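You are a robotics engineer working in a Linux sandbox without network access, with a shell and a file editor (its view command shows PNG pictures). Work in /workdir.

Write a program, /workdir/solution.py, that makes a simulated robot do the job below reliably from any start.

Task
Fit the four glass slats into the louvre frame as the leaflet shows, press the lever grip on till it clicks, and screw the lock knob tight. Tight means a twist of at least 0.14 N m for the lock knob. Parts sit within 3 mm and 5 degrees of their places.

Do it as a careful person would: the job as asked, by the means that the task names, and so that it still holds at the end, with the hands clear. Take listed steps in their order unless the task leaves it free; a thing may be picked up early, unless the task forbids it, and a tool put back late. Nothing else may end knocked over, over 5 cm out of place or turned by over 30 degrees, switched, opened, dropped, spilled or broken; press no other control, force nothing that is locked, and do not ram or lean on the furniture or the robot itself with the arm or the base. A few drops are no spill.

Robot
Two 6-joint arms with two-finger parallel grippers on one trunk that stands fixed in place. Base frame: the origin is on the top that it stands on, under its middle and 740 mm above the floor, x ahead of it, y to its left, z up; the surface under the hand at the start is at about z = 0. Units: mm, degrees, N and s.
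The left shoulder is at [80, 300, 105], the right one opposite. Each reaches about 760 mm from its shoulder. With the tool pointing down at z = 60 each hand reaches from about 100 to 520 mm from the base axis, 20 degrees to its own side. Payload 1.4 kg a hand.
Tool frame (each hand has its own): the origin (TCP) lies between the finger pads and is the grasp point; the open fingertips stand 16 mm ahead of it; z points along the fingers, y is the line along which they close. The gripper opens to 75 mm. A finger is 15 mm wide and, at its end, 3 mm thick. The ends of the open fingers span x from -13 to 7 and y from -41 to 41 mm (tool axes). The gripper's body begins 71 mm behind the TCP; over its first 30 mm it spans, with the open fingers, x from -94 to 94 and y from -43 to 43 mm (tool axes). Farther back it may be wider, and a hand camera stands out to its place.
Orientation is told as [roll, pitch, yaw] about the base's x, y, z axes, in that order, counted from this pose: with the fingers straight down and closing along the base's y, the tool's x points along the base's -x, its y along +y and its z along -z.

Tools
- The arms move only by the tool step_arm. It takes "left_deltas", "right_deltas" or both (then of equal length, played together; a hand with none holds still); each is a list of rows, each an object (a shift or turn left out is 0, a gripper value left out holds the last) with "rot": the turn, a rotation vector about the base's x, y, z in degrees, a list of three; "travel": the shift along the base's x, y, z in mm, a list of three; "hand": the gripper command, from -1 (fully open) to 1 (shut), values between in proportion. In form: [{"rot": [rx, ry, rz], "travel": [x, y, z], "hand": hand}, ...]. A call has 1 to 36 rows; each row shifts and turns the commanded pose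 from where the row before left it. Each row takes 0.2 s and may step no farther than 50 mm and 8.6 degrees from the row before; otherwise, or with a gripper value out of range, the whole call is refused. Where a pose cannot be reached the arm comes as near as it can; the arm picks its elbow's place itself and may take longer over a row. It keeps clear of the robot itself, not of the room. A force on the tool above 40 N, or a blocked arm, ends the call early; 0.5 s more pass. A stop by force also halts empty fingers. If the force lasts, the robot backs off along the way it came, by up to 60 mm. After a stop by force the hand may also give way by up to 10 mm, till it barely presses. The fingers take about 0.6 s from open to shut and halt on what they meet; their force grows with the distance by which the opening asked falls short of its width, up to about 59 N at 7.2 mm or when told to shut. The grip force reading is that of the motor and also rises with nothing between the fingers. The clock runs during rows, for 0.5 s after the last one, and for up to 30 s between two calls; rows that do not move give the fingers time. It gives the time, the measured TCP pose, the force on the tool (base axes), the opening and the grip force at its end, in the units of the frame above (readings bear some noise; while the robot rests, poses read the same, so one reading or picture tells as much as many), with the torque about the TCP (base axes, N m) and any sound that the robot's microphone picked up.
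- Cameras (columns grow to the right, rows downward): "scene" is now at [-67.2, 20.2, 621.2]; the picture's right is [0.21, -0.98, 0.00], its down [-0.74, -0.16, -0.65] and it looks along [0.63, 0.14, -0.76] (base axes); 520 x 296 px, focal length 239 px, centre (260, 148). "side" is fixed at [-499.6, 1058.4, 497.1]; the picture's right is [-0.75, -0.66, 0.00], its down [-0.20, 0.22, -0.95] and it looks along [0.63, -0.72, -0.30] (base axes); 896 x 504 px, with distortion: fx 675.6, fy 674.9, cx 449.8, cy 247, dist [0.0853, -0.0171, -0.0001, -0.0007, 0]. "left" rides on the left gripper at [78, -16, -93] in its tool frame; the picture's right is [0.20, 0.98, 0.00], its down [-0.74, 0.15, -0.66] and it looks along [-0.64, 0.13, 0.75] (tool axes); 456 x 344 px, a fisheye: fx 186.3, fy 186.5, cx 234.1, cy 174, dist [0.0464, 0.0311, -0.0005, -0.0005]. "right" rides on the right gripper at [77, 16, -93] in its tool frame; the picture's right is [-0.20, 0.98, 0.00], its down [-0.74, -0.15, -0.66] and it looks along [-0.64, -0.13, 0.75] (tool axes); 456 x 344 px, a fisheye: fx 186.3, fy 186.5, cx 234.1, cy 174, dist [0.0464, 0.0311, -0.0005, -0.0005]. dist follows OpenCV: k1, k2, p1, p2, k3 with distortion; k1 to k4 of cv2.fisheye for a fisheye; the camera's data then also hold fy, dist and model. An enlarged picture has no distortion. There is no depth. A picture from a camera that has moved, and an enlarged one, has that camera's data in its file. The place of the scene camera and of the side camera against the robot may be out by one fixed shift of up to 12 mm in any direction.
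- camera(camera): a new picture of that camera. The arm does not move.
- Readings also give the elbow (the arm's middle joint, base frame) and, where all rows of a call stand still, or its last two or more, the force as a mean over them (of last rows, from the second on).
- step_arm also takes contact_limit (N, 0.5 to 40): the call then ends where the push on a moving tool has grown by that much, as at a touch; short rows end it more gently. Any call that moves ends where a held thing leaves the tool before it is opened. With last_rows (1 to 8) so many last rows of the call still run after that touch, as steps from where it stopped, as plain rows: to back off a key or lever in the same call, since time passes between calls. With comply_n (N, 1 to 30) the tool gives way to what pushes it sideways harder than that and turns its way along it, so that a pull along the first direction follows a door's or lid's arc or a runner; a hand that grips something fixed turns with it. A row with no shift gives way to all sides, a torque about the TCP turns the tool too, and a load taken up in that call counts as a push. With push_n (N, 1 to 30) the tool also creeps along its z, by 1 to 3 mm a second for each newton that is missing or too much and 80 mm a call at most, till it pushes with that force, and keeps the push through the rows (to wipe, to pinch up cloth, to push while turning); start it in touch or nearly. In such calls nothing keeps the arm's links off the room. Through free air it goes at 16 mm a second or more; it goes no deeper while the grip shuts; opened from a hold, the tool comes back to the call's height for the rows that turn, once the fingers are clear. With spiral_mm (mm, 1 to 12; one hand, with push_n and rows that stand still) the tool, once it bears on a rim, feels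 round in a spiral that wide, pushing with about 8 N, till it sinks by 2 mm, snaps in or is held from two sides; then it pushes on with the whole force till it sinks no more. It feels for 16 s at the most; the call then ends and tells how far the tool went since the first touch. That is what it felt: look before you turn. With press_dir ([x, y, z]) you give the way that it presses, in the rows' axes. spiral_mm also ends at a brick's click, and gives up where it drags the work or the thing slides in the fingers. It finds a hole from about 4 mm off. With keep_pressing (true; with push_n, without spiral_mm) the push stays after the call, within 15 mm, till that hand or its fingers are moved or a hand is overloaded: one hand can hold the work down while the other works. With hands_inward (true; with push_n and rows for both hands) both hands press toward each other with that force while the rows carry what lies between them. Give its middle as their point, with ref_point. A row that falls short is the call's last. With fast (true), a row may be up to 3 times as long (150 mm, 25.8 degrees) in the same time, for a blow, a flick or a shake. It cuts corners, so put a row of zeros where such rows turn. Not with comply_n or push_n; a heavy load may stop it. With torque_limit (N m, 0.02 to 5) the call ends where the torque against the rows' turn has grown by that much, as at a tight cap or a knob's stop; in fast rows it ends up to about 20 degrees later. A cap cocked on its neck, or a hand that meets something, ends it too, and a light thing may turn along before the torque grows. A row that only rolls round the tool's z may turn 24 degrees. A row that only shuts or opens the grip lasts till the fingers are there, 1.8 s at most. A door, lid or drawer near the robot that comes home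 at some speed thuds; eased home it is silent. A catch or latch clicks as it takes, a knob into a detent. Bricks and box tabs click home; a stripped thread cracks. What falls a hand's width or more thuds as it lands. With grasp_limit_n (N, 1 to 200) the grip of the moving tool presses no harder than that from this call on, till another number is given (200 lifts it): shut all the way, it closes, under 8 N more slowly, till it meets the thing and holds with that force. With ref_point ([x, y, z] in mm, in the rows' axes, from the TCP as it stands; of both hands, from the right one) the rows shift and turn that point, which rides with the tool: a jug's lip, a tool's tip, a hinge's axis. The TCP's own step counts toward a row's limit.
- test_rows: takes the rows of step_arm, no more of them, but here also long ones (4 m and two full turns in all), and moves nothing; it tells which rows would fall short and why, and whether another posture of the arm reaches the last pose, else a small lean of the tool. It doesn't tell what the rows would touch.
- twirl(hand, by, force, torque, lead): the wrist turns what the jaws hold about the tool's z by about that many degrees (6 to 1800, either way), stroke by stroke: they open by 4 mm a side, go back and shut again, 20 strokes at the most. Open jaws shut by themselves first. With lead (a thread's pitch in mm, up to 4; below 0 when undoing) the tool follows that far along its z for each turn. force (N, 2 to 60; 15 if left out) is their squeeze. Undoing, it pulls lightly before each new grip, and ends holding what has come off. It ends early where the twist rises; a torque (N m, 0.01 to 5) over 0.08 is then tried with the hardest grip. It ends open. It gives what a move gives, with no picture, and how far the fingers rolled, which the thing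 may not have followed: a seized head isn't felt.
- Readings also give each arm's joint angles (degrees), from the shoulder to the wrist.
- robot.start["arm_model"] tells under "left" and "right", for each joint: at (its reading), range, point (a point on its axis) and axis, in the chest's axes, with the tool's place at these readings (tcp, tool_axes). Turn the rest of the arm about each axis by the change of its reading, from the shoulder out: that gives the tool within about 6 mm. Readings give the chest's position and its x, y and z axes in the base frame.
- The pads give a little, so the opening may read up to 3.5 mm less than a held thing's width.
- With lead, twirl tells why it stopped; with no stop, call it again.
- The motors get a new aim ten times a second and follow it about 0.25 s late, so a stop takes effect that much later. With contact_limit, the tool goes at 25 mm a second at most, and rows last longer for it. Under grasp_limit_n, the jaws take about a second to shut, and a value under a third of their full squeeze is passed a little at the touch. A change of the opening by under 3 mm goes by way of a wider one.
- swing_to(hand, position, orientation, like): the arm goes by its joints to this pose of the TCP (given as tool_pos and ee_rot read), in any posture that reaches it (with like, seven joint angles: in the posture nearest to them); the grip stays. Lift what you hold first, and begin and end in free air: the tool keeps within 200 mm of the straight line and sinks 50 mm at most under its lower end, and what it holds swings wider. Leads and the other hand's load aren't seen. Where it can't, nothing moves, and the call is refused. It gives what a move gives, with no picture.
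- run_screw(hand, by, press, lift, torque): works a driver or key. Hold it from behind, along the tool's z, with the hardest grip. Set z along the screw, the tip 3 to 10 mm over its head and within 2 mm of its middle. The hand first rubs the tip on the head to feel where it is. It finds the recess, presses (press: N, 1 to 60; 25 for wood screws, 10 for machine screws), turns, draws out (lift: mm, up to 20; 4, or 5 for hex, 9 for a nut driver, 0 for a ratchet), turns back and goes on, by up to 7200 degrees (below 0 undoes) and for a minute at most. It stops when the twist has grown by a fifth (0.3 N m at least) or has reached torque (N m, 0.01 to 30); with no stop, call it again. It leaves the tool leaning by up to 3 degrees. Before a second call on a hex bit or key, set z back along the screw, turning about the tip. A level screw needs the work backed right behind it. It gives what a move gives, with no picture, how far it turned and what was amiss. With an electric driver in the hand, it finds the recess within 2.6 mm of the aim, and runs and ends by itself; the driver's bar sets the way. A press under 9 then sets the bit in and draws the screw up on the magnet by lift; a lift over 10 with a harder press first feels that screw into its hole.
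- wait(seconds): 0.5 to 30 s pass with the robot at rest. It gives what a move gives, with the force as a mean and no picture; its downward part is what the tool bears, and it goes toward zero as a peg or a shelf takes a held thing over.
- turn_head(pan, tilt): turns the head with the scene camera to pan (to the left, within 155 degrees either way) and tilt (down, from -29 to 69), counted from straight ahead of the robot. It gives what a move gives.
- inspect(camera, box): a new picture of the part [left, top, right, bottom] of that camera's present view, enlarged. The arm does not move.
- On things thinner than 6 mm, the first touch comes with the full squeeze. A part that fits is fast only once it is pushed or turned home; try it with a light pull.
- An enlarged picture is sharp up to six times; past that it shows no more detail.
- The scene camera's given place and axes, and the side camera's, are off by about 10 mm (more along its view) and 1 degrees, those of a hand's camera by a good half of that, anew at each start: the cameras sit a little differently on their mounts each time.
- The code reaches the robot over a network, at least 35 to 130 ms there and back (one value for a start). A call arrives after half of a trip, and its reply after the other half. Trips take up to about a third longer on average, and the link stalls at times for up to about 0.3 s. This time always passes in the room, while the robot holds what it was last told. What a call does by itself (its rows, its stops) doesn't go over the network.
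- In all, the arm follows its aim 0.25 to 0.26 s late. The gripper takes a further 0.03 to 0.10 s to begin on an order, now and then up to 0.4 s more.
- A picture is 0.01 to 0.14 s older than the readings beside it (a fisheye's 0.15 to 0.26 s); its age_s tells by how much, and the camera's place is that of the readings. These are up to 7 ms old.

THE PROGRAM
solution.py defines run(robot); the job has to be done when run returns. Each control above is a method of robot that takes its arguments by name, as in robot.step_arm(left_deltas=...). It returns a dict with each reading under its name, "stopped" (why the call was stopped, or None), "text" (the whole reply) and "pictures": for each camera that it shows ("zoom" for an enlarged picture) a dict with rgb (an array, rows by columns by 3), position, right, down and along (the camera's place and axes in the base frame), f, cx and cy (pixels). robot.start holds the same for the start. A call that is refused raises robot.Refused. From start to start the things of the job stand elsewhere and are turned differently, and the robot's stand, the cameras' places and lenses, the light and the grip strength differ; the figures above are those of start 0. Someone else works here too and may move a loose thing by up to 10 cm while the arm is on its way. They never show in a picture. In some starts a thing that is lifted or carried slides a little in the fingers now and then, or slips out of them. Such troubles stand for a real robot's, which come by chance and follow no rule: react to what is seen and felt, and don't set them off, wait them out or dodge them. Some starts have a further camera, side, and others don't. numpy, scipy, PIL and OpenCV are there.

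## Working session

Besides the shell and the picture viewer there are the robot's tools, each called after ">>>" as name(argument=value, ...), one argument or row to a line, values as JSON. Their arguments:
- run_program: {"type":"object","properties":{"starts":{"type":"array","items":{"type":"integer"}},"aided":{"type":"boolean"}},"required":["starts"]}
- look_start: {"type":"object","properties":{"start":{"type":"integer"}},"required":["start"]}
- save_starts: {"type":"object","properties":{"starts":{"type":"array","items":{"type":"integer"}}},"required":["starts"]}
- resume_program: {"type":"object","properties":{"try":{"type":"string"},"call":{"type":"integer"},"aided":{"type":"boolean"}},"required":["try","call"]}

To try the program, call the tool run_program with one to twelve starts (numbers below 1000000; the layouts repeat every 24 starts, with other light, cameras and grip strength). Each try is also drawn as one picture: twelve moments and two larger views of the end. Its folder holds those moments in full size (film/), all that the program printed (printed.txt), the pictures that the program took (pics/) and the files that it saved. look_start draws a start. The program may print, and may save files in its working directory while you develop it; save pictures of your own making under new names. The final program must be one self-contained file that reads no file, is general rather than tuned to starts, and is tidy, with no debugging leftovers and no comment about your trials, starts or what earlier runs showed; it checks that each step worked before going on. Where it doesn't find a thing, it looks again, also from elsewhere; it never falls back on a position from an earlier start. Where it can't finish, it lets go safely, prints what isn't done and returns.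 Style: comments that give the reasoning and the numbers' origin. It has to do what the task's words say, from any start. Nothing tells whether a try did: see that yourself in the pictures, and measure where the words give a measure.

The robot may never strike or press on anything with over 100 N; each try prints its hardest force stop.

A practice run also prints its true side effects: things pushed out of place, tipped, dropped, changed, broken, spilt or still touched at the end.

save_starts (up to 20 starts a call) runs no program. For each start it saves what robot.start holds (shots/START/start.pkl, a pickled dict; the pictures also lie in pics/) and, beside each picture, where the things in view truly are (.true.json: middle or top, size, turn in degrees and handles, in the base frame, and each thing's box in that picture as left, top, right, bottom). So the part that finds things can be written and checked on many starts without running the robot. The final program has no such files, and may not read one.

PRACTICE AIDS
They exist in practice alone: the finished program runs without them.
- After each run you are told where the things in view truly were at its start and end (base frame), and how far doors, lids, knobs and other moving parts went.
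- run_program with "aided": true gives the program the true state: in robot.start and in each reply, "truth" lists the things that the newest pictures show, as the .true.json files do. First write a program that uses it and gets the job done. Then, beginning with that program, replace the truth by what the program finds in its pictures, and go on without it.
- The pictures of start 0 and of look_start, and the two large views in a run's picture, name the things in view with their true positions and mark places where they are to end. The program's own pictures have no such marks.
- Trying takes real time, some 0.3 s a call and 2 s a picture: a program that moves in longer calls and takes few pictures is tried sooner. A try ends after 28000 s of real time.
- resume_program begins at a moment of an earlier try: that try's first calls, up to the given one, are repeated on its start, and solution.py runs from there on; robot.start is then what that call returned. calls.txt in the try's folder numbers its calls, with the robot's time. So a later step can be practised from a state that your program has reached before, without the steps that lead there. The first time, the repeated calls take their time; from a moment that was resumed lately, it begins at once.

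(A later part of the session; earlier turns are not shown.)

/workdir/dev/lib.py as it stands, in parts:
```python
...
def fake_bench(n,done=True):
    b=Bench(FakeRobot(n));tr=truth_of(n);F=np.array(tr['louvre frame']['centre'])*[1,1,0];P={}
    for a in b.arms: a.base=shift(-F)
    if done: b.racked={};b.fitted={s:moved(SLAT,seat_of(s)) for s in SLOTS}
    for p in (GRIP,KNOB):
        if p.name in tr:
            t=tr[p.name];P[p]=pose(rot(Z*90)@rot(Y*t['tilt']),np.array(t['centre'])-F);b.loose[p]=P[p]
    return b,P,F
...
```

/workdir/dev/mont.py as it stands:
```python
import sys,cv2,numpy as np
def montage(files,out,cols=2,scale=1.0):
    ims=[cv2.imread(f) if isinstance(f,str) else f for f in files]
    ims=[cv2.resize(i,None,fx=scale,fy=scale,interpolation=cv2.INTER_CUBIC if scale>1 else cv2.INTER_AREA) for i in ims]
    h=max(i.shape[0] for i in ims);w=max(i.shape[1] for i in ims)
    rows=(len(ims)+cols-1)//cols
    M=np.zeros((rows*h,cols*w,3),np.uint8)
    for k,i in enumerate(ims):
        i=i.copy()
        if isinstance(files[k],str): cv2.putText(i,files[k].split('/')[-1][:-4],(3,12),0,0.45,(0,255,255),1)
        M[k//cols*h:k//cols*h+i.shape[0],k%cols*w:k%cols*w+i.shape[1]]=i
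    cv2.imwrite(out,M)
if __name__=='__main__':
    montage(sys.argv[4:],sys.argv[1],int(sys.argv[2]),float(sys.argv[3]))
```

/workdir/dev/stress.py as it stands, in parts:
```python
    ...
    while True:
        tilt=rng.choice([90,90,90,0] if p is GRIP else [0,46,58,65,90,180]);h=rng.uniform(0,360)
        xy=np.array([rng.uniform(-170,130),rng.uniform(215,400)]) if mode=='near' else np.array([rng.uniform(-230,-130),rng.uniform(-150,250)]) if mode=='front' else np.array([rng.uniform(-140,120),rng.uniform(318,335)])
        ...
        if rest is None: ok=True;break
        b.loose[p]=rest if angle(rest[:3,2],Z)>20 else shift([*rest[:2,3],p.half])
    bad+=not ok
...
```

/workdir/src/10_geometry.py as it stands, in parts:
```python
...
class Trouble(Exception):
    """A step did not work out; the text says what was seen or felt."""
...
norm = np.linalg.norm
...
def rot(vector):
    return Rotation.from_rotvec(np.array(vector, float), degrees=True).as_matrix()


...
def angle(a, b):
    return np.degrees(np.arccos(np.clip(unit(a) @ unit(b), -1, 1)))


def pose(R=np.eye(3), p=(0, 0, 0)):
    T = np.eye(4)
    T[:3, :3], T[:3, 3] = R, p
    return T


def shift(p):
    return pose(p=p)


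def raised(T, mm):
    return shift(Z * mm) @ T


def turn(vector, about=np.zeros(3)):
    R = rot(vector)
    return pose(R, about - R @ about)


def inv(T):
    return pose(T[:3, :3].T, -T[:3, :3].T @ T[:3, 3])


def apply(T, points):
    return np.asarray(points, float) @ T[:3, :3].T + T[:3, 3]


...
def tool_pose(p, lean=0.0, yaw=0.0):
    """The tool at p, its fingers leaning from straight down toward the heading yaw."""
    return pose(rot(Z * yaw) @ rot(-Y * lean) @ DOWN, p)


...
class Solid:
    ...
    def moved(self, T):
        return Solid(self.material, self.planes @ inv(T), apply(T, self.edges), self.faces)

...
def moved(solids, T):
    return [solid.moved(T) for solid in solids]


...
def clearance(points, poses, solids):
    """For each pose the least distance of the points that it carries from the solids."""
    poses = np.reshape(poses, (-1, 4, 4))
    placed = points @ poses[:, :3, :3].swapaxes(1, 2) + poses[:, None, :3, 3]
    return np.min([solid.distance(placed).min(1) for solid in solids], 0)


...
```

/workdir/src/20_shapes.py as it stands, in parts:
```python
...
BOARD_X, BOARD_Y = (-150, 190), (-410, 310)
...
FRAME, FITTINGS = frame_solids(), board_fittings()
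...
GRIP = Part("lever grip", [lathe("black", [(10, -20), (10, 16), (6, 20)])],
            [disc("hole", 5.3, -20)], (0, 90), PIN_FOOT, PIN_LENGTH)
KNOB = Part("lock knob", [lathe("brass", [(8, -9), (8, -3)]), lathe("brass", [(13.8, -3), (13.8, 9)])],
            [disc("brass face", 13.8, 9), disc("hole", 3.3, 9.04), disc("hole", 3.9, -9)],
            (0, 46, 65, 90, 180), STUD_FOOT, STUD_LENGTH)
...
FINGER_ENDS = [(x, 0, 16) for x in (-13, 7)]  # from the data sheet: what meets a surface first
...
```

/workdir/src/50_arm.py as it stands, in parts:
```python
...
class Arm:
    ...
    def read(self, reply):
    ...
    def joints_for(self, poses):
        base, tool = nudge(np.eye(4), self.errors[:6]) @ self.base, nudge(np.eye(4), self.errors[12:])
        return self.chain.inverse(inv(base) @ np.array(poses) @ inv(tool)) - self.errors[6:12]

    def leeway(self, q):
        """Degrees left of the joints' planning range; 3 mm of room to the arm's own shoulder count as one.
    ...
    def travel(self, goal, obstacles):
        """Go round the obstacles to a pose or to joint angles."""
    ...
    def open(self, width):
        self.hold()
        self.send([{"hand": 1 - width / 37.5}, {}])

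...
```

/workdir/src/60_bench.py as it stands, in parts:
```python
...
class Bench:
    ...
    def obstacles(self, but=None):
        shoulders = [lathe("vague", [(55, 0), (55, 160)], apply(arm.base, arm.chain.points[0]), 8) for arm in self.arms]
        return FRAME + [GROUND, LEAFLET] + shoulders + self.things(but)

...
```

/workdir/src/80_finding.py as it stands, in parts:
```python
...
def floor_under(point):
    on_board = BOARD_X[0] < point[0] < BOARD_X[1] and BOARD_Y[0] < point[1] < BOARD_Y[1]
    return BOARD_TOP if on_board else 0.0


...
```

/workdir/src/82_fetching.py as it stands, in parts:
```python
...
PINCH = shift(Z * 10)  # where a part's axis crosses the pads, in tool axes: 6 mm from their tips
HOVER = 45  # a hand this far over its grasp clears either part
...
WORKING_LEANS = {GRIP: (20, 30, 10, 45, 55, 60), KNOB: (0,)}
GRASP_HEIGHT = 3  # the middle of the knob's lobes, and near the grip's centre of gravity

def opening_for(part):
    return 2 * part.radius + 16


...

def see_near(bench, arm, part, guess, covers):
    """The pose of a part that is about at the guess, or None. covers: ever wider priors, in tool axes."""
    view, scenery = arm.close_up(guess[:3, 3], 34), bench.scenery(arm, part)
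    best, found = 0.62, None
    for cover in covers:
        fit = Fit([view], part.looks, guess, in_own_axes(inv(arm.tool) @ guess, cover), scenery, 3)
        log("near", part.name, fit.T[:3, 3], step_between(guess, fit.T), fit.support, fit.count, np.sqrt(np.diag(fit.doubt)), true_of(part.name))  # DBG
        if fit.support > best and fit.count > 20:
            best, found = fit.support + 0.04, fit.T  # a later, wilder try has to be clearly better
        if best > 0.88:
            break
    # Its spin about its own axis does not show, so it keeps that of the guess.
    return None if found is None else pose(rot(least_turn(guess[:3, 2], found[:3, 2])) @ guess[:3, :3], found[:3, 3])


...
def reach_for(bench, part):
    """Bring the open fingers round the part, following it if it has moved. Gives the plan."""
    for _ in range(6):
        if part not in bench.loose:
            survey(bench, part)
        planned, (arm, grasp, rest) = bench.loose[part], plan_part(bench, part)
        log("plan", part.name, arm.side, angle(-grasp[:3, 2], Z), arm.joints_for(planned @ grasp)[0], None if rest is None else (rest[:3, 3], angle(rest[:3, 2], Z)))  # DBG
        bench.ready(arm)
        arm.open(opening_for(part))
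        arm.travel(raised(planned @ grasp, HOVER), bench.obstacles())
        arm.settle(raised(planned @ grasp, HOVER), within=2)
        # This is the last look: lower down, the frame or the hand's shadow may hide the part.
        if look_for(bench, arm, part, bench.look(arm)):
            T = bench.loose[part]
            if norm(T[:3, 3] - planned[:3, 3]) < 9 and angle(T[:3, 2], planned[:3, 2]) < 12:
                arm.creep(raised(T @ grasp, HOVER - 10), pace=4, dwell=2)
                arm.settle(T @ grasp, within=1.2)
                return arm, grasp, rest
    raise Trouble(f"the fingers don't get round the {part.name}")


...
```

```bash
cd /workdir; cp -r src /tmp/src_026; python3 - <<'E'
import sys; sys.path.insert(0,'dev'); from ed import sub
s=open('src/82_fetching.py').read()
a=s.index('def opening_for(part):'); b=s.index('def see_near(')
new='''def opening_for(part, at=np.eye(4)):
    """Less for a part that lies: it can't topple, and the fingers have no choice of sides."""
    return 2 * part.radius + (16 if abs(at[2, 2]) > 0.9 else 9)


def grasps_round(lean, height=GRASP_HEIGHT):
    """Tool poses in a part's axes, from all headings."""
    return np.array([tool_pose(Z * height, lean, yaw) @ inv(PINCH) for yaw in range(0, 360, 10)])


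def easiest(arm, opening, poses, rise, obstacles):
    """The index of the tool pose that leaves most room, there and that much higher; None if none does."""
    level = np.flatnonzero((abs(poses[:, 2, 1]) < 0.2) & (poses[:, 2, 2] < -0.3))  # the fingers close about level
    if not len(level):
        return None
    poses = np.array([poses[level], raised(poses[level], rise)])
    q = arm.joints_for(poses).reshape(2, -1, 6)
    spare = arm.leeway(q).min(0)
    usable = np.flatnonzero(spare > 0)
    if not len(usable):
        return None
    hull, poses = arm.hull(opening), poses[:, usable]
    floor = ("board", "table") if floor_under(apply(poses[0, 0], PINCH[:3, 3])) else ("table",)
    # The fingers may brush the floor and come close to the board's edge; the rest of the hand keeps away.
    room = np.min([clearance(hull, poses, [s for s in obstacles if s.material not in ("board", "table")]) - 4,
                   clearance(hull, poses, [s for s in obstacles if s.material not in floor]) - 1,
                   clearance(hull[hull[:, 2] < -20], poses, obstacles) - 8], 0).reshape(2, -1).min(0)
    strain = abs(q[0, usable, 4] - 90) / 10 + abs(q[0, usable, 5]) / 20
    comfort = np.where(room > 0, np.minimum(room, 12) + np.minimum(spare[usable], 8) - strain, -np.inf)
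    return level[usable[comfort.argmax()]] if room.max() > 0 else None


def plan_grasp(bench, arm, part, T, lean, height=GRASP_HEIGHT, rise=HOVER):
    """The best tool pose, in the axes of the part at T, that has this lean against them; or None."""
    poses = T @ grasps_round(lean, height)
    lowest = (poses[:, 2, :3] @ np.transpose(FINGER_ENDS)).min(1) + poses[:, 2, 3]
    poses[:, 2, 3] += np.clip(floor_under(T[:3, 3]) + 2.5 - lowest, 0, 5)
    posts = FRAME[-4:]  # a part's own post is inside it
    index = easiest(arm, opening_for(part, T), poses, rise, [s for s in bench.obstacles(part) if s not in posts])
    return None if index is None else inv(T) @ poses[index]


def plan_post(bench, arm, part, lean):
    """The grasp from the best heading at the post."""
    return plan_grasp(bench, arm, part, part.seat, lean, rise=part.post_length + 12)


def plan_rest(bench, arm, part, grasp, tilt):
    """A free place on the table to set the part down at that tilt, for a better grasp; or None."""
    shoulder = apply(arm.base, arm.chain.points[0])[:2]
    # Beside the board, the frame stays in the camera's view. The arm is at its best 280 mm out.
    spots = [np.array([x, BOARD_Y[1] + gap]) for x in range(-130, 111, 30) for gap in (50, 90)]
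    spots = [s for s in spots if all(norm(s - T[:2, 3]) > 80 for p, T in bench.loose.items() if p is not part)]
    spots.sort(key=lambda s: abs(norm(s - shoulder) - 280) + s[1])
    for spot in spots[:5]:
        R = rot(Y * tilt)
        rests = np.array([pose(rot(Z * yaw) @ R, [*spot, part.height(R)]) for yaw in range(0, 360, 10)])
        if tilt > 20:  # it has to be turned further, so the next grasp should gain 30 degrees
            rests = rests[arm.spare(raised(rests @ grasps_round(tilt - 30)[0], HOVER)) > 0]
        index = easiest(arm, opening_for(part), rests @ grasp, HOVER, bench.obstacles(part))
        if index is not None:
            return rests[index]


def plan_part(bench, part):
    """The arm, the grasp, and the pose to set the part down in; that is None if it can go to its post."""
    T = bench.loose[part]
    for arm, lean in itertools.product(bench.arms, WORKING_LEANS[part]):
        grasp = plan_grasp(bench, arm, part, T, lean)
        if grasp is not None and plan_post(bench, arm, part, lean) is not None:
            return arm, grasp, None
    # It lies, or stands in a tight place. Held near its top, it can be set down with more lean.
    height = max(part.half - 9, GRASP_HEIGHT)
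    grasps = [(arm, lean, plan_grasp(bench, arm, part, T, lean, height))
              for arm in bench.arms for lean in sorted(range(-175, 181, 5), key=abs)]
    # Let go at up to 12 degrees, a part rights itself: the grip topples only at 25, the knob at 35.
    # A knob that is upside down has to go by its side, onto which it falls from under 120 degrees.
    for tilt, (arm, lean, grasp) in itertools.product(sorted(part.tilts + (6, 12, 100, 110)), grasps):
        if grasp is not None and abs(abs(lean) - tilt) <= 60:
            rest = plan_rest(bench, arm, part, grasp, tilt)
            if rest is not None:
                return arm, grasp, rest
    raise Trouble(f"no hand gets at the {part.name}")


'''
open('src/82_fetching.py','w').write(s[:a]+new+s[b:])
sub('82',("        arm.open(opening_for(part))\n        arm.travel(raised(planned","        arm.open(opening_for(part, planned))\n        arm.travel(raised(planned"))
sub('/workdir/dev/stress.py',("        b.loose[p]=rest if angle(rest[:3,2],Z)>20 else shift([*rest[:2,3],p.half])","        tl=angle(rest[:3,2],Z);b.loose[p]=shift([*rest[:2,3],p.half]) if tl<20 else pose(rest[:3,:3]@rot(Y*(90-tl)),[*rest[:2,3],p.radius]) if 91<tl<120 else rest"))
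E
python3 - <<'E'
exec(open('/workdir/dev/lib.py').read())
b,P,F=fake_bench(0);del b.loose[GRIP];b.fitted[GRIP]=moved(GRIP.body,GRIP.seat)
for p,h in (((-46.4,323.6,12.3),64),((-47.2,322.7,13.9),64),((-47,322,13),60),((-47,321,13),55)):
    b.loose[KNOB]=pose(rot(Z*h)@rot(Y*58.5),p)
    try:
        arm,g,rest=plan_part(b,KNOB);print(arm.side,angle(-g[:3,2],Z),g[:3,3],(b.loose[KNOB]@g)[:3],rest)
    except Trouble as e: print(e)
E
(timeout 500 python3 dev/stress.py 0 80 near > /tmp/s0.txt 2>&1 &) ; timeout 500 python3 dev/stress.py 1 60 front > /tmp/s1.txt 2>&1; sleep 15; cat /tmp/s0.txt /tmp/s1.txt
```

```text
left 50.000000000096165 [-7.66  0.    9.43] [[ -0.43  -0.9   -0.06 -44.63]
 [ -0.89   0.44  -0.13 327.23]
 [  0.15  -0.    -0.99  23.76]] [[   0.5    -0.87    0.05 -130.  ]
 [   0.86    0.5     0.09  360.  ]
 [  -0.1     0.      0.99    9.79]
 [   0.      0.      0.      1.  ]]
left 45.00000000011462 [-6.96  1.23 10.07] [[ -0.53  -0.85   0.01 -46.13]
 [ -0.82   0.51  -0.27 327.69]
 [  0.22  -0.15  -0.96  25.1 ]] [[   0.5    -0.87    0.05 -130.  ]
 [   0.86    0.5     0.09  360.  ]
 [  -0.1     0.      0.99    9.79]
 [   0.      0.      0.      1.  ]]
left 45.00000000011462 [-6.96  1.23 10.07] [[ -0.59  -0.81  -0.01 -45.59]
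 [ -0.78   0.57  -0.27 326.9 ]
 [  0.22  -0.15  -0.96  24.2 ]] [[   0.5    -0.87    0.05 -130.  ]
 [   0.86    0.5     0.09  360.  ]
 [  -0.1     0.      0.99    9.79]
 [   0.      0.      0.      1.  ]]
no hand gets at the lock knob
BAD 19 [365. 140.] knob [ 75. 216.] 65 337 ['NONE'] 1.1
BAD 20 [365. 190.] grip [ 31. 335.] 90 45 ['NONE'] 1.3
BAD 14 [365.  90.] grip [ 37. 287.] 90 234 ['NONE'] 1.1
BAD 16 [365. 190.] knob [-12. 272.] 180 260 ['l l140 ->(-130,360) t180', 'l l140 ->(-130,360) t180', 'l l140 ->(-130,360) t180', 'l l140 ->(-130,360) t180', 'l l140 ->(-130,360) t180'] 15.3
BAD 21 [365. 190.] knob [-101.  225.] 180 287 ['l l160 ->(-130,360) t180', 'l l140 ->(-130,360) t180', 'l l140 ->(-130,360) t180', 'l l140 ->(-130,360) t180', 'l l140 ->(-130,360) t180'] 13.8
BAD 10 [365. 290.] grip [ 32. 252.] 90 108 ['NONE'] 1.5
BAD 18 [315. 190.] knob [-138.  331.] 180 131 ['l l140 ->(-130,360) t180', 'l l140 ->(-130,360) t180', 'l l140 ->(-130,360) t180', 'l l140 ->(-130,360) t180', 'l l140 ->(-130,360) t180'] 14.6
BAD 18 [315. 190.] knob [ 49. 387.] 180 41 ['l l140 ->(-130,360) t180', 'l l140 ->(-130,360) t180', 'l l140 ->(-130,360) t180', 'l l140 ->(-130,360) t180', 'l l140 ->(-130,360) t180'] 14.9
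BAD 13 [365. 140.] knob [-84. 323.] 46 45 ['NONE'] 0.9
BAD 13 [365. 140.] knob [ 88. 261.] 180 269 ['l l140 ->(-100,360) t180', 'l l140 ->(-100,360) t180', 'l l140 ->(-100,360) t180', 'l l140 ->(-100,360) t180', 'l l140 ->(-100,360) t180'] 12.9
BAD 16 [365. 190.] knob [-13. 231.] 90 189 ['NONE'] 1.4
BAD 10 [365. 290.] grip [-202.   44.] 90 270 ['NONE'] 1.0
BAD 6 [315. 140.] knob [-214.  238.] 180 100 ['l l145 ->(-130,360) t180', 'l l140 ->(-70,360) t180', 'l l140 ->(-70,360) t180', 'l l140 ->(-70,360) t180', 'l l140 ->(-70,360) t180'] 10.5
BAD 10 [365. 290.] grip [-226.   61.] 90 330 ['NONE'] 1.0
BAD 14 [365.  90.] knob [-166.  191.] 180 22 ['NONE'] 1.2
BAD 11 [315.  90.] grip [-146.   54.] 90 94 ['NONE'] 1.1
BAD 14 [365.  90.] knob [-215.  178.] 90 271 ['NONE'] 2.9
BAD 6 [315. 140.] knob [-182.  208.] 180 54 ['NONE'] 1.2
BAD 23 [365. 190.] grip [-228.  119.] 0 212 ['NONE'] 1.4
BAD 10 [365. 290.] knob [-141.  114.] 58 298 ['NONE'] 1.2
BAD 6 [315. 140.] knob [-146.  141.] 58 211 ['NONE'] 1.3
BAD 22 [365. 240.] grip [-222.   45.] 0 180 ['NONE'] 1.2
BAD 13 [365. 140.] knob [-179.  164.] 46 48 ['NONE'] 1.7
BAD 2 [365. 190.] knob [-200.  189.] 180 145 ['l l160 ->(-130,360) t180', 'l l140 ->(-130,360) t180', 'l l140 ->(-130,360) t180', 'l l140 ->(-130,360) t180', 'l l140 ->(-130,360) t180'] 15.6
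BAD 8 [315. 240.] knob [-139. -143.] 180 75 ['NONE'] 2.3
BAD 18 [315. 190.] grip [-204.  190.] 90 360 ['NONE'] 1.6
BAD 5 [365.  90.] knob [-167.   -5.] 65 290 ['NONE'] 1.3
BAD 23 [365. 190.] knob [-208.   75.] 58 46 ['NONE'] 3.0
BAD 3 [365. 190.] grip [-169.  195.] 90 285 ['NONE'] 1.8
BAD 4 [315. 290.] knob [-201.  163.] 90 217 ['NONE'] 1.5
BAD 18 [315. 190.] grip [-163.   78.] 0 67 ['NONE'] 1.5
BAD 15 [365. 190.] grip [-165.   93.] 90 267 ['NONE'] 1.3
BAD 10 [365. 290.] knob [-222.  -63.] 46 7 ['NONE'] 3.3
BAD 6 [315. 140.] knob [-196.  200.] 180 139 ['NONE'] 1.0
BAD 3 [365. 190.] grip [-219.   36.] 90 42 ['NONE'] 2.2
BAD 10 [365. 290.] grip [-180.   20.] 90 201 ['NONE'] 1.3
BAD 19 [365. 140.] knob [-184.  185.] 65 348 ['NONE'] 1.0
BAD 13 [365. 140.] grip [-174.   98.] 90 139 ['NONE'] 1.2
BAD 9 [315. 240.] knob [-135.  110.] 46 144 ['NONE'] 0.9
bad 28 of 60
```

```bash
cd /workdir; python3 - <<'E'
import sys; sys.path.insert(0,'dev'); from ed import sub
sub('82',("""    for spot in spots[:5]:
        R = rot(Y * tilt)
""","""    R = rot(Y * tilt) @ rot(-Z * heading_of(grasp[:3, 2]))  # tilted so that the hand leans less
    for spot in spots[:5]:
"""),
("""    height = max(part.half - 9, GRASP_HEIGHT)
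    grasps = [(arm, lean, plan_grasp(bench, arm, part, T, lean, height))
              for arm in bench.arms for lean in sorted(range(-175, 181, 5), key=abs)]
    # Let go at up to 12 degrees, a part rights itself: the grip topples only at 25, the knob at 35.
    # A knob that is upside down has to go by its side, onto which it falls from under 120 degrees.
    for tilt, (arm, lean, grasp) in itertools.product(sorted(part.tilts + (6, 12, 100, 110)), grasps):
        if grasp is not None and abs(abs(lean) - tilt) <= 60:
            rest = plan_rest(bench, arm, part, grasp, tilt)
            if rest is not None:
                return arm, grasp, rest
""","""    for height in SHIFTING_HEIGHTS[part]:
        grasps = [(arm, lean, plan_grasp(bench, arm, part, T, lean, height))
                  for arm in bench.arms for lean in sorted(range(-175, 181, 5), key=abs)]
        # Let go at up to 12 degrees, a part rights itself: the grip topples only at 25, the knob at 35.
        # A knob that is upside down has to go by its side, onto which it falls from under 120 degrees.
        for tilt, (arm, lean, grasp) in itertools.product(sorted(part.tilts + (6, 12, 100, 110)), grasps):
            if grasp is not None and abs(abs(lean) - tilt) <= 60:
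                rest = plan_rest(bench, arm, part, grasp, tilt)
                if rest is not None:
                    return arm, grasp, rest
"""),
("    # It lies, or stands in a tight place. Held near its top, it can be set down with more lean.\n","    # It lies, or stands in a tight place, and has to be shifted first.\n"),
("GRASP_HEIGHT = 3  # the middle of the knob's lobes, and near the grip's centre of gravity\n","GRASP_HEIGHT = 3  # the middle of the knob's lobes, and near the grip's centre of gravity\n# Held near its top, a part can be set down with more lean; the other heights serve in tight places.\nSHIFTING_HEIGHTS = {GRIP: (11, 0, 17, -14), KNOB: (3, 6, 9, -1)}\n"))
sub('10',("def pose(R=",'def heading_of(v):\n    return np.degrees(np.arctan2(v[1], v[0]))\n\n\ndef pose(R='))
sub('80',("rot(Z * np.degrees(np.arctan2(T[1, 2], T[0, 2])))","rot(Z * heading_of(T[:3, 2]))"))
sub('50',("""        x, y, _ = apply(inv(self.base), point) - self.chain.points[0]
        return np.clip(np.degrees(np.arctan2(y, x)), -110, 110) * self.chain.axes[0, 2]""","""        heading = heading_of(apply(inv(self.base), point) - self.chain.points[0])
        return np.clip(heading, -110, 110) * self.chain.axes[0, 2]"""))
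sub('40',("heading = np.degrees(np.arctan2(wrist[:, 1], wrist[:, 0]))","heading = heading_of(wrist.T)"))
E
python3 - <<'E'
exec(open('/workdir/dev/lib.py').read())
b,P,F=fake_bench(0);del b.loose[GRIP];b.fitted[GRIP]=moved(GRIP.body,GRIP.seat)
for p,h in (((-46.4,323.6,12.3),64),((-47.2,322.7,13.9),64),((-47,322,13),60),((-47,321,13),55),((-47,320,12),55)):
    b.loose[KNOB]=pose(rot(Z*h)@rot(Y*58.5),p)
    try:
        arm,g,rest=plan_part(b,KNOB);print(arm.side,angle(-g[:3,2],Z),(g@PINCH)[:3,3],angle(rest[:3,2],Z))
    except Trouble as e: print(e)
E
(timeout 500 python3 dev/stress.py 0 80 near > /tmp/s0.txt 2>&1 &) ; timeout 500 python3 dev/stress.py 1 60 front > /tmp/s1.txt 2>&1; sleep 15; cat /tmp/s0.txt /tmp/s1.txt
```

```text
left 50.000000000096165 [-0.  0.  3.] 6.0000000010903705
left 45.00000000011462 [-0. -0.  3.] 6.0000000010903705
left 45.00000000011462 [ 0. -0.  3.] 6.0000000010903705
left 50.000000000096165 [0. 0. 6.] 6.0000000010903705
left 50.000000000096165 [-0. -0.  6.] 6.0000000010903705
BAD 19 [365. 140.] knob [ 75. 216.] 65 337 ['NONE'] 10.3
BAD 16 [365. 190.] knob [-12. 272.] 180 260 ['l l140 ->(-130,360) t180', 'l l140 ->(-130,360) t180', 'l l140 ->(-130,360) t180', 'l l140 ->(-130,360) t180', 'l l140 ->(-130,360) t180'] 43.9
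OK  21 [365. 190.] knob [-101.  225.] 180 287 ['l l150 ->(-100,360) t110', 'l l75 ->(-130,360) t46', 'l l10 ->(-130,360) t0', 'l l0 '] 7.0
BAD 18 [315. 190.] knob [-138.  331.] 180 131 ['l l140 ->(-130,360) t180', 'l l140 ->(-130,360) t180', 'l l140 ->(-130,360) t180', 'l l140 ->(-130,360) t180', 'l l140 ->(-130,360) t180'] 21.4
BAD 18 [315. 190.] knob [ 49. 387.] 180 41 ['l l140 ->(-130,360) t180', 'l l140 ->(-130,360) t180', 'l l140 ->(-130,360) t180', 'l l140 ->(-130,360) t180', 'l l140 ->(-130,360) t180'] 27.8
BAD 13 [365. 140.] knob [ 88. 261.] 180 269 ['l l140 ->(-100,360) t180', 'l l140 ->(-100,360) t180', 'l l140 ->(-100,360) t180', 'l l140 ->(-100,360) t180', 'l l140 ->(-100,360) t180'] 24.7
BAD 6 [315. 140.] knob [-26. 366.] 180 288 ['l l140 ->(-70,360) t180', 'l l140 ->(-70,360) t180', 'l l140 ->(-70,360) t180', 'l l140 ->(-70,360) t180', 'l l140 ->(-70,360) t180'] 23.9
BAD 23 [365. 190.] knob [-25. 381.] 180 203 ['l l140 ->(-130,360) t180', 'l l140 ->(-130,360) t180', 'l l140 ->(-130,360) t180', 'l l140 ->(-130,360) t180', 'l l140 ->(-130,360) t180'] 22.4
BAD 23 [365. 190.] knob [-25. 381.] 180 203 ['l l140 ->(-130,360) t180', 'l l140 ->(-130,360) t180', 'l l140 ->(-130,360) t180', 'l l140 ->(-130,360) t180', 'l l140 ->(-130,360) t180'] 28.6
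bad 13 of 80
BAD 6 [315. 140.] knob [-214.  238.] 180 100 ['l l145 ->(-130,360) t180', 'l l140 ->(-70,360) t180', 'l l140 ->(-70,360) t180', 'l l140 ->(-70,360) t180', 'l l140 ->(-70,360) t180'] 31.7
BAD 10 [365. 290.] grip [-226.   61.] 90 330 ['NONE'] 7.5
BAD 14 [365.  90.] knob [-166.  191.] 180 22 ['NONE'] 10.1
BAD 11 [315.  90.] grip [-146.   54.] 90 94 ['NONE'] 8.5
OK  14 [365.  90.] knob [-215.  178.] 90 271 ['l l55 ->(-70,360) t12', 'l l0 '] 15.6
BAD 6 [315. 140.] knob [-182.  208.] 180 54 ['NONE'] 5.2
BAD 23 [365. 190.] grip [-228.  119.] 0 212 ['NONE'] 6.7
BAD 10 [365. 290.] knob [-141.  114.] 58 298 ['NONE'] 5.7
BAD 6 [315. 140.] knob [-146.  141.] 58 211 ['NONE'] 5.9
BAD 22 [365. 240.] grip [-222.   45.] 0 180 ['NONE'] 7.0
BAD 13 [365. 140.] knob [-179.  164.] 46 48 ['NONE'] 10.1
OK  2 [365. 190.] knob [-200.  189.] 180 145 ['l l160 ->(-130,360) t180', 'l l140 ->(-130,360) t110', 'l l55 ->(-130,360) t46', 'l l5 ->(-130,360) t0', 'l l0 '] 14.1
BAD 8 [315. 240.] knob [-139. -143.] 180 75 ['NONE'] 9.3
BAD 18 [315. 190.] grip [-204.  190.] 90 360 ['NONE'] 6.1
BAD 23 [365. 190.] knob [-208.   75.] 58 46 ['NONE'] 10.7
BAD 18 [315. 190.] grip [-163.   78.] 0 67 ['NONE'] 6.2
BAD 15 [365. 190.] grip [-165.   93.] 90 267 ['NONE'] 6.3
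BAD 10 [365. 290.] knob [-222.  -63.] 46 7 ['NONE'] 14.5
BAD 6 [315. 140.] knob [-196.  200.] 180 139 ['NONE'] 4.6
BAD 3 [365. 190.] grip [-219.   36.] 90 42 ['NONE'] 11.6
BAD 10 [365. 290.] grip [-180.   20.] 90 201 ['NONE'] 6.8
BAD 19 [365. 140.] knob [-184.  185.] 65 348 ['NONE'] 5.4
BAD 13 [365. 140.] grip [-174.   98.] 90 139 ['NONE'] 6.1
BAD 9 [315. 240.] knob [-135.  110.] 46 144 ['NONE'] 4.6
bad 22 of 60
```

```bash
cd /workdir; cat dev/pic.py; python3 dev/pic.py 026_start96 186 188
```

```text
# pic.py RUN_start call call ... -> /tmp/a.png montage of the pictures of these calls
import sys, pickle, cv2, numpy as np
rec = pickle.load(open('/workdir/runs/%s/rec.pkl' % sys.argv[1], 'rb'))
ims = []
for c in sys.argv[2:]:
    for k, p in rec[int(c)][2]['pictures'].items():
        if k in ('scene', 'side') and rec[int(c)][0] != 'camera': continue
        im = cv2.imdecode(p['rgb'], 1)[..., ::-1].copy()
        im = cv2.resize(im, None, fx=400 / im.shape[0], fy=400 / im.shape[0], interpolation=cv2.INTER_AREA)
        cv2.putText(im, c + k, (4, 14), 0, .5, (0, 255, 255), 1); ims.append(im)
rows, cur = [], []
for im in ims:
    if sum(i.shape[1] for i in cur) + im.shape[1] > 1500: rows.append(cur); cur = []
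    cur.append(im)
rows.append(cur)
W = max(sum(i.shape[1] for i in r) for r in rows)
cv2.imwrite('/tmp/a.png', np.vstack([np.pad(np.hstack(r), ((0, 0), (0, W - sum(i.shape[1] for i in r)), (0, 0))) for r in rows]))
```

View /tmp/a.png

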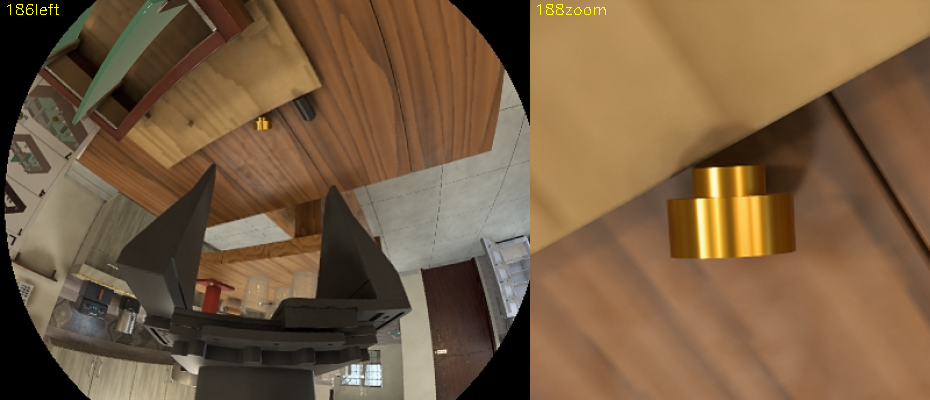

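```bash
cd /workdir; python3 - <<'E'
import sys; sys.path.insert(0,'dev'); from ed import sub
sub('82',("""            rests = rests[arm.spare(raised(rests @ grasps_round(tilt - 30)[0], HOVER)) > 0]
""","""            either = grasps_round(tilt - 30)[0], turn(Z * 180) @ grasps_round(30 - tilt)[0]
            rests = rests[np.any([arm.spare(raised(rests @ after, HOVER)) > 0 for after in either], 0)]
"""))
sub('/workdir/dev/stress.py',("[0,46,58,65,90,180]);h=","[0,46,58,65,90,180,180,180]);h="))
E
(timeout 550 python3 dev/stress.py 2 60 near > /tmp/s2.txt 2>&1 &) ; timeout 550 python3 dev/stress.py 3 60 edge > /tmp/s3.txt 2>&1; sleep 15; cat /tmp/s2.txt /tmp/s3.txt
```

```text
OK  2 [365. 190.] knob [-13. 255.] 180 122 ['l l140 ->(-130,400) t180', 'l l140 ->(-130,360) t100', 'l l55 ->(-130,360) t46', 'l l5 ->(-130,360) t0', 'l l0 '] 17.8
BAD 6 [315. 140.] knob [-54. 395.] 180 301 ['l l140 ->(-70,360) t180', 'l l140 ->(-70,360) t180', 'l l140 ->(-70,360) t180', 'l l140 ->(-70,360) t180', 'l l140 ->(-70,360) t180'] 25.9
BAD 5 [365.  90.] knob [ 31. 382.] 180 164 ['l l140 ->(-70,360) t180', 'l l140 ->(-70,360) t180', 'l l140 ->(-70,360) t180', 'l l140 ->(-70,360) t180', 'l l140 ->(-70,360) t180'] 25.8
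BAD 20 [365. 190.] knob [-94. 330.] 180 31 ['l l150 ->(-130,360) t180', 'l l140 ->(-130,360) t180', 'l l140 ->(-130,360) t180', 'l l140 ->(-130,360) t180', 'l l140 ->(-130,360) t180'] 24.6
OK  19 [365. 140.] knob [-83. 235.] 180 198 ['l l140 ->(-100,360) t180', 'l l145 ->(-100,360) t100', 'l l65 ->(-100,360) t46', 'l l20 ->(-100,360) t0', 'l l0 '] 13.4
BAD 6 [315. 140.] knob [-22. 384.] 180 244 ['l l140 ->(-70,360) t180', 'l l140 ->(-70,360) t180', 'l l140 ->(-70,360) t180', 'l l140 ->(-70,360) t180', 'l l140 ->(-70,360) t180'] 25.1
BAD 4 [315. 290.] knob [102. 265.] 180 262 ['l l140 ->(-130,360) t180', 'l l140 ->(-130,360) t180', 'l l140 ->(-130,360) t180', 'l l140 ->(-130,360) t180', 'l l140 ->(-130,360) t180'] 27.7
BAD 17 [315. 140.] knob [-85. 305.] 180 252 ['l l140 ->(-70,360) t180', 'l l140 ->(-70,360) t180', 'l l140 ->(-70,360) t180', 'l l140 ->(-70,360) t180', 'l l140 ->(-70,360) t180'] 27.1
BAD 21 [365. 190.] knob [-116.  363.] 180 171 ['l l140 ->(-130,360) t180', 'l l140 ->(-130,360) t180', 'l l140 ->(-130,360) t180', 'l l140 ->(-130,360) t180', 'l l140 ->(-130,360) t180'] 25.0
OK  14 [365.  90.] knob [117. 246.] 180 321 ['l l140 ->(-70,360) t180', 'l l145 ->(-70,360) t100', 'l l65 ->(-70,360) t46', 'l l15 ->(-70,360) t0', 'l l0 '] 10.9
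OK  20 [365. 190.] knob [-96. 326.] 180 356 ['l l155 ->(-130,360) t180', 'l l140 ->(-130,360) t100', 'l l55 ->(-130,360) t46', 'l l5 ->(-130,360) t0', 'l l0 '] 12.3
BAD 14 [365.  90.] grip [-125.  223.] 90 32 ['NONE'] 5.9
OK  23 [365. 190.] knob [-80. 225.] 180 65 ['l l155 ->(-130,360) t110', 'l l75 ->(-130,360) t46', 'l l15 ->(-130,360) t0', 'l l0 '] 5.1
bad 8 of 60
OK  12 [365. 190.] knob [ 29. 330.] 180 102 ['l l140 ->(-130,360) t180', 'l l145 ->(-130,360) t100', 'l l65 ->(-130,360) t46', 'l l15 ->(-130,360) t0', 'l l0 '] 14.1
BAD 7 [315. 190.] grip [ 44. 324.] 90 11 ['NONE'] 8.1
BAD 11 [315.  90.] knob [  6. 325.] 180 99 ['l l145 ->(-70,360) t180', 'l l140 ->(-10,360) t180', 'l l140 ->(-10,360) t180', 'l l140 ->(-10,360) t180', 'l l140 ->(-10,360) t180'] 25.5
BAD 22 [365. 240.] knob [ 37. 324.] 180 19 ['l l170 ->(-130,360) t180', 'l l140 ->(-130,360) t180', 'l l140 ->(-130,360) t180', 'l l140 ->(-130,360) t180', 'l l140 ->(-130,360) t180'] 22.9
OK  1 [365. 190.] knob [ 53. 334.] 180 203 ['l l140 ->(-130,400) t180', 'l l140 ->(-130,360) t100', 'l l55 ->(-130,360) t46', 'l l5 ->(-130,360) t0', 'l l0 '] 13.4
BAD 1 [365. 190.] grip [-51. 322.] 90 174 ['NONE'] 4.2
OK  2 [365. 190.] knob [ -7. 325.] 180 61 ['l l160 ->(-130,360) t180', 'l l140 ->(-130,360) t100', 'l l55 ->(-130,360) t46', 'l l5 ->(-130,360) t0', 'l l0 '] 8.9
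OK  22 [365. 240.] knob [ -0. 333.] 180 52 ['l l145 ->(-130,360) t110', 'l l55 ->(-130,360) t46', 'l l10 ->(-130,360) t0', 'l l0 '] 8.4
OK  3 [365. 190.] knob [-71. 330.] 180 146 ['l l150 ->(-130,360) t180', 'l l140 ->(-130,360) t100', 'l l55 ->(-130,360) t46', 'l l5 ->(-130,360) t0', 'l l0 '] 13.6
BAD 13 [365. 140.] grip [-98. 326.] 90 186 ['NONE'] 4.8
OK  18 [315. 190.] knob [ 60. 330.] 180 123 ['l l140 ->(-130,360) t180', 'l l145 ->(-130,360) t100', 'l l65 ->(-130,360) t46', 'l l20 ->(-130,360) t0', 'l l0 '] 9.5
BAD 23 [365. 190.] grip [ 71. 325.] 90 4 ['NONE'] 5.5
BAD 9 [315. 240.] knob [ 30. 328.] 180 127 ['l l165 ->(-130,360) t180', 'l l140 ->(-130,360) t180', 'l l140 ->(-130,360) t180', 'l l140 ->(-130,360) t180', 'l l140 ->(-130,360) t180'] 24.5
BAD 6 [315. 140.] grip [-53. 325.] 90 184 ['NONE'] 4.4
OK  6 [315. 140.] knob [ 16. 326.] 180 71 ['l l150 ->(-70,360) t180', 'l l140 ->(-70,360) t110', 'l l50 ->(-70,360) t12', 'l l0 '] 10.2
OK  15 [365. 190.] knob [ 97. 326.] 180 289 ['l l150 ->(-130,360) t180', 'l l140 ->(-70,360) t110', 'l l70 ->(-130,360) t46', 'l l10 ->(-130,360) t0', 'l l0 '] 10.1
BAD 4 [315. 290.] knob [-134.  329.] 180 327 ['l l140 ->(-130,360) t180', 'l l140 ->(-130,360) t180', 'l l140 ->(-130,360) t180', 'l l140 ->(-130,360) t180', 'l l140 ->(-130,360) t180'] 25.2
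BAD 3 [365. 190.] grip [-12. 329.] 90 312 ['NONE'] 5.0
OK  5 [365.  90.] knob [ 51. 327.] 180 229 ['l l140 ->(-70,360) t180', 'l l145 ->(-70,360) t100', 'l l65 ->(-70,360) t46', 'l l15 ->(-70,360) t0', 'l l0 '] 11.9
BAD 1 [365. 190.] knob [-109.  334.] 180 339 ['l l140 ->(-130,360) t180', 'l l140 ->(-130,360) t180', 'l l140 ->(-130,360) t180', 'l l140 ->(-130,360) t180', 'l l140 ->(-130,360) t180'] 29.7
OK  16 [365. 190.] knob [-73. 330.] 180 109 ['l l145 ->(-130,400) t180', 'l l140 ->(-130,360) t100', 'l l55 ->(-130,360) t46', 'l l5 ->(-130,360) t0', 'l l0 '] 13.9
OK  20 [365. 190.] knob [-85. 330.] 180 44 ['l l145 ->(-130,400) t180', 'l l140 ->(-130,360) t100', 'l l55 ->(-130,360) t46', 'l l5 ->(-130,360) t0', 'l l0 '] 11.7
bad 11 of 60
```

```bash
cd /workdir; dev/lg 026_start109 '.' 2000 190 | awk '$1>=58 && $1<=110' | grep -v 'look' | head -90
```

```text
59 142s f39 slat [1.06 -0.39 1.54 -0.11 -0.89 -0.25] 0.95 111 1.00 [1.95 -299.55 102.02] ERR [0.9 -1.5 4.]
62 156s f39 creep [-61.64 44.66 190.34] [-0.55 -0.78 1.22] [0.31 -0.13 -0.09 0.07 0.25 0.34] [-0.7 -0.4 -0.9]
63 156s f41 slat [-1.45 0.22 -1.73 0.84 2.26 -0.16] 0.78 93 1.00 [-1.62 45.7 166.32] ERR [3.4 -0.3 7.3]
63 156s f42 slat [-3.4 0.16 -8.76 -0.06 8.44 -0.05] 0.94 113 1.00 [-3.56 45.68 159.28] ERR [1.4 -0.3 0.3]
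63 156s f42 off [-9.78 1.36 6.01] [-11.76 1.34 -21.4]
64 161s f42 creep [-62.25 44.43 185.21] [-1.18 -0.51 0.18] [0.25 0.04 -0.28 0.62 -0.02 0.2] [0.1 0.2 -2.3]
65 164s f42 creep [-62.25 44.43 185.21] [-0.12 -0.28 -0.34] [0.04 0.12 -0.07 0.15 -0.01 0.19] [-0.1 -0.3 -2.5]
66 164s f44 slat [-0.13 0.01 -0.11 -0.02 0.04 0.01] 0.96 116 1.00 [-0.43 43.84 161.55] ERR [0.6 -0.2 0.5]
66 164s f44 off [-0.58 -0.45 -0.65] [-0.58 -0.78 -1.25]
67 167s f44 creep [-62.13 44.42 168.26] [-0.36 -0.18 2.33] [0.17 0.04 -0.55 0.6 0.21 0.22] [0.2 0.1 -1.8]
68 170s f44 creep [-62.13 44.42 149.26] [0.14 0.02 2.42] [0.13 0.07 -0.5 0.42 0.31 0.1] [0.3 0.1 -1.3]
69 174s f44 creep [-62.13 44.42 130.26] [-0.19 -0.34 3.02] [0.28 -0.17 -0.43 0.4 0.38 0.09] [-0.9 0.9 -1.9]
70 177s f44 creep [-62.13 44.42 111.26] [1.35 0.07 5.] [0. -0.35 -0.42 -0.11 0.44 -0.11] [-1.5 -0.3 -0.9]
71 180s f44 creep [-62.13 44.42 94.76] [1.19 0.17 12.32] [0.75 -1.19 -1.11 0.66 1.75 -0.54] [-10. 1. 2.3]
72 182s f44 bear [-0. -0. -5.] (0, 0, 0) [-62. 44.07 102.24] 23.31 [1.8 -1.8 0.] [0.02 0.2 0.04]
73 184s f44 bear [-0. -0. -5.] (0, 0, 0) [-62.1 43.96 102.] 23.40 [0.5 -0.5 2.2] [0.05 0.14 0.02]
74 184s f46 slat [1.25 0.01 -1.03 0.02 -0.1 0.04] 0.90 18 0.40 [1.72 44.43 80.91] ERR [1.7 -0.6 3.9]
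74 184s f47 slat [1.93 -0.07 -0.28 -0.04 -0.08 -0.05] 0.90 18 0.40 [2.39 44.36 81.67] ERR [2.4 -0.6 4.7]
74 184s f48 slat [2.36 -0.03 -11.38 -0.18 -0.14 -0.01] 0.62 8 0.00 [3.04 44.37 70.59] ERR [3. -0.6 -6.4]
74 184s f49 slat [3.98 -0.24 2.62 0. -1.25 -0.28] 0.90 19 0.40 [4.37 44.19 84.62] ERR [4.4 -0.8 7.6]
74 184s f50 slat [-4.24 0.33 -7.94 0.15 2.39 0.53] 0.90 18 0.20 [-3.63 44.72 73.89] ERR [-3.6 -0.3 -3.1]
74 184s f51 slat [-5.57 -0.34 -14.8 -0.56 10.65 -0.09] 0.86 19 0.20 [-4.81 44.04 67.] ERR [-4.8 -1. -10.]
74 184s f52 slat [3.19 0.39 11.32 0.44 -9.49 0.44] 0.89 17 0.40 [3.39 44.85 93.3] ERR [3.4 -0.2 16.3]
74 184s f53 slat [-15.8 -0.68 -26.45 -1.38 23.04 -0.04] 0.53 17 0.40 [-14.79 43.65 55.14] ERR [-14.8 -1.3 -21.9]
74 184s f54 slat [-9.88 -0.29 28.62 0.05 -25.55 -0.35] 0.35 12 0.86 [-10.04 44.19 110.32] ERR [-10. -0.8 33.3]
74 184s f54 TROUBLE the slat is not seen in the fingers
75 187s f54 creep [-74.49 53.49 98.1] [11.58 -9.75 14.15] [-0.11 0.74 -0.28 -5.64 1. 0.62] [7.3 -2.3 -5.7]
76 189s f54 creep [-74.49 53.49 118.1] [10.34 -9.6 12.26] [-0.03 0.7 -0.2 -5.11 0.82 0.83] [5.7 -1.6 -4.4]
77 191s f54 creep [-74.49 53.49 138.1] [9.82 -9.4 13.68] [0. 0.65 -0.66 -4.34 0.82 1.06] [6. -1.6 -3.4]
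78 193s f54 creep [-74.49 53.49 158.1] [9.25 -9.23 9.08] [0.11 0.36 0.5 -5.24 0.88 1.07] [5.7 -1.5 -4.6]
78 193s f54 TROUBLE recovering the left arm has no clear way
78 193s f54 TROUBLE recovering the left arm has no clear way
78 193s f54 TROUBLE the left arm has no clear way
78 193s f54 TROUBLE recovering the left arm has no clear way
78 193s f54 TROUBLE recovering the left arm has no clear way
78 193s f54 TROUBLE the left arm has no clear way
78 193s f54 TROUBLE recovering the left arm has no clear way
78 193s f54 TROUBLE recovering the left arm has no clear way
78 193s f54 TROUBLE the left arm has no clear way
78 193s f54 TROUBLE recovering the left arm has no clear way
78 193s f54 TROUBLE recovering the left arm has no clear way
78 193s f54 TROUBLE the left arm has no clear way
78 193s f54 TROUBLE recovering the left arm has no clear way
78 193s f54 TROUBLE recovering the left arm has no clear way
79 216s f54 bear [-0. -0. -4.] (0, 0, 0) [-64.73 43.58 163.21] 24.40 [2.4 -1.6 -1.8] [-0.02 -0.07 -0.03]
80 219s f54 bear [-0. -0. -4.] (0, 0, 0) [-63.81 44.44 160.53] 24.39 [1.3 -0.3 -2.1] [-0.08 -0.05 0.03]
81 221s f54 bear [-0. -0. -4.] (0, 0, 0) [-63.29 44.11 156.75] 24.50 [2.1 -2. 0.4] [-0.01 -0.01 -0.01]
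82 224s f54 bear [-0. -0. -4.] (0, 0, 0) [-63.41 43.37 153.96] 24.59 [2.9 -2.1 -1.] [-0.03 -0.03 -0.05]
83 226s f54 bear [-0. -0. -4.] (0, 0, 0) [-63.11 42.78 150.98] 24.81 [4. -1.5 -1.7] [-0.04 -0.15 -0.06]
84 228s f54 bear [-0. -0. -4.] (0, 0, 0) [-63.02 42.26 147.81] 24.89 [3.2 0.2 -2.6] [-0.02 -0.11 -0.12]
85 231s f54 bear [-0. -0. -4.] (0, 0, 0) [-63. 42.09 145.89] 25.00 [1.3 1.7 0.1] [-0.19 -0.09 -0.15]
86 233s f54 bear [-0. -0. -4.] (0, 0, 0) [-62.71 42.66 145.71] 25.09 [0.2 1.2 0.9] [-0.16 -0.08 -0.19]
87 235s f54 bear (0, 0, 0) (0, 0, 0) [-62.84 42.19 145.6] 25.09 [-1.4 1.2 0.5] [-0.12 0. -0.18]
89 240s f54 creep [-62.71 42.66 190.71] [1.58 -3.21 2.12] [0.2 0.05 0.08 -1.15 0.01 0.14] [1.3 0.2 -1.]
```

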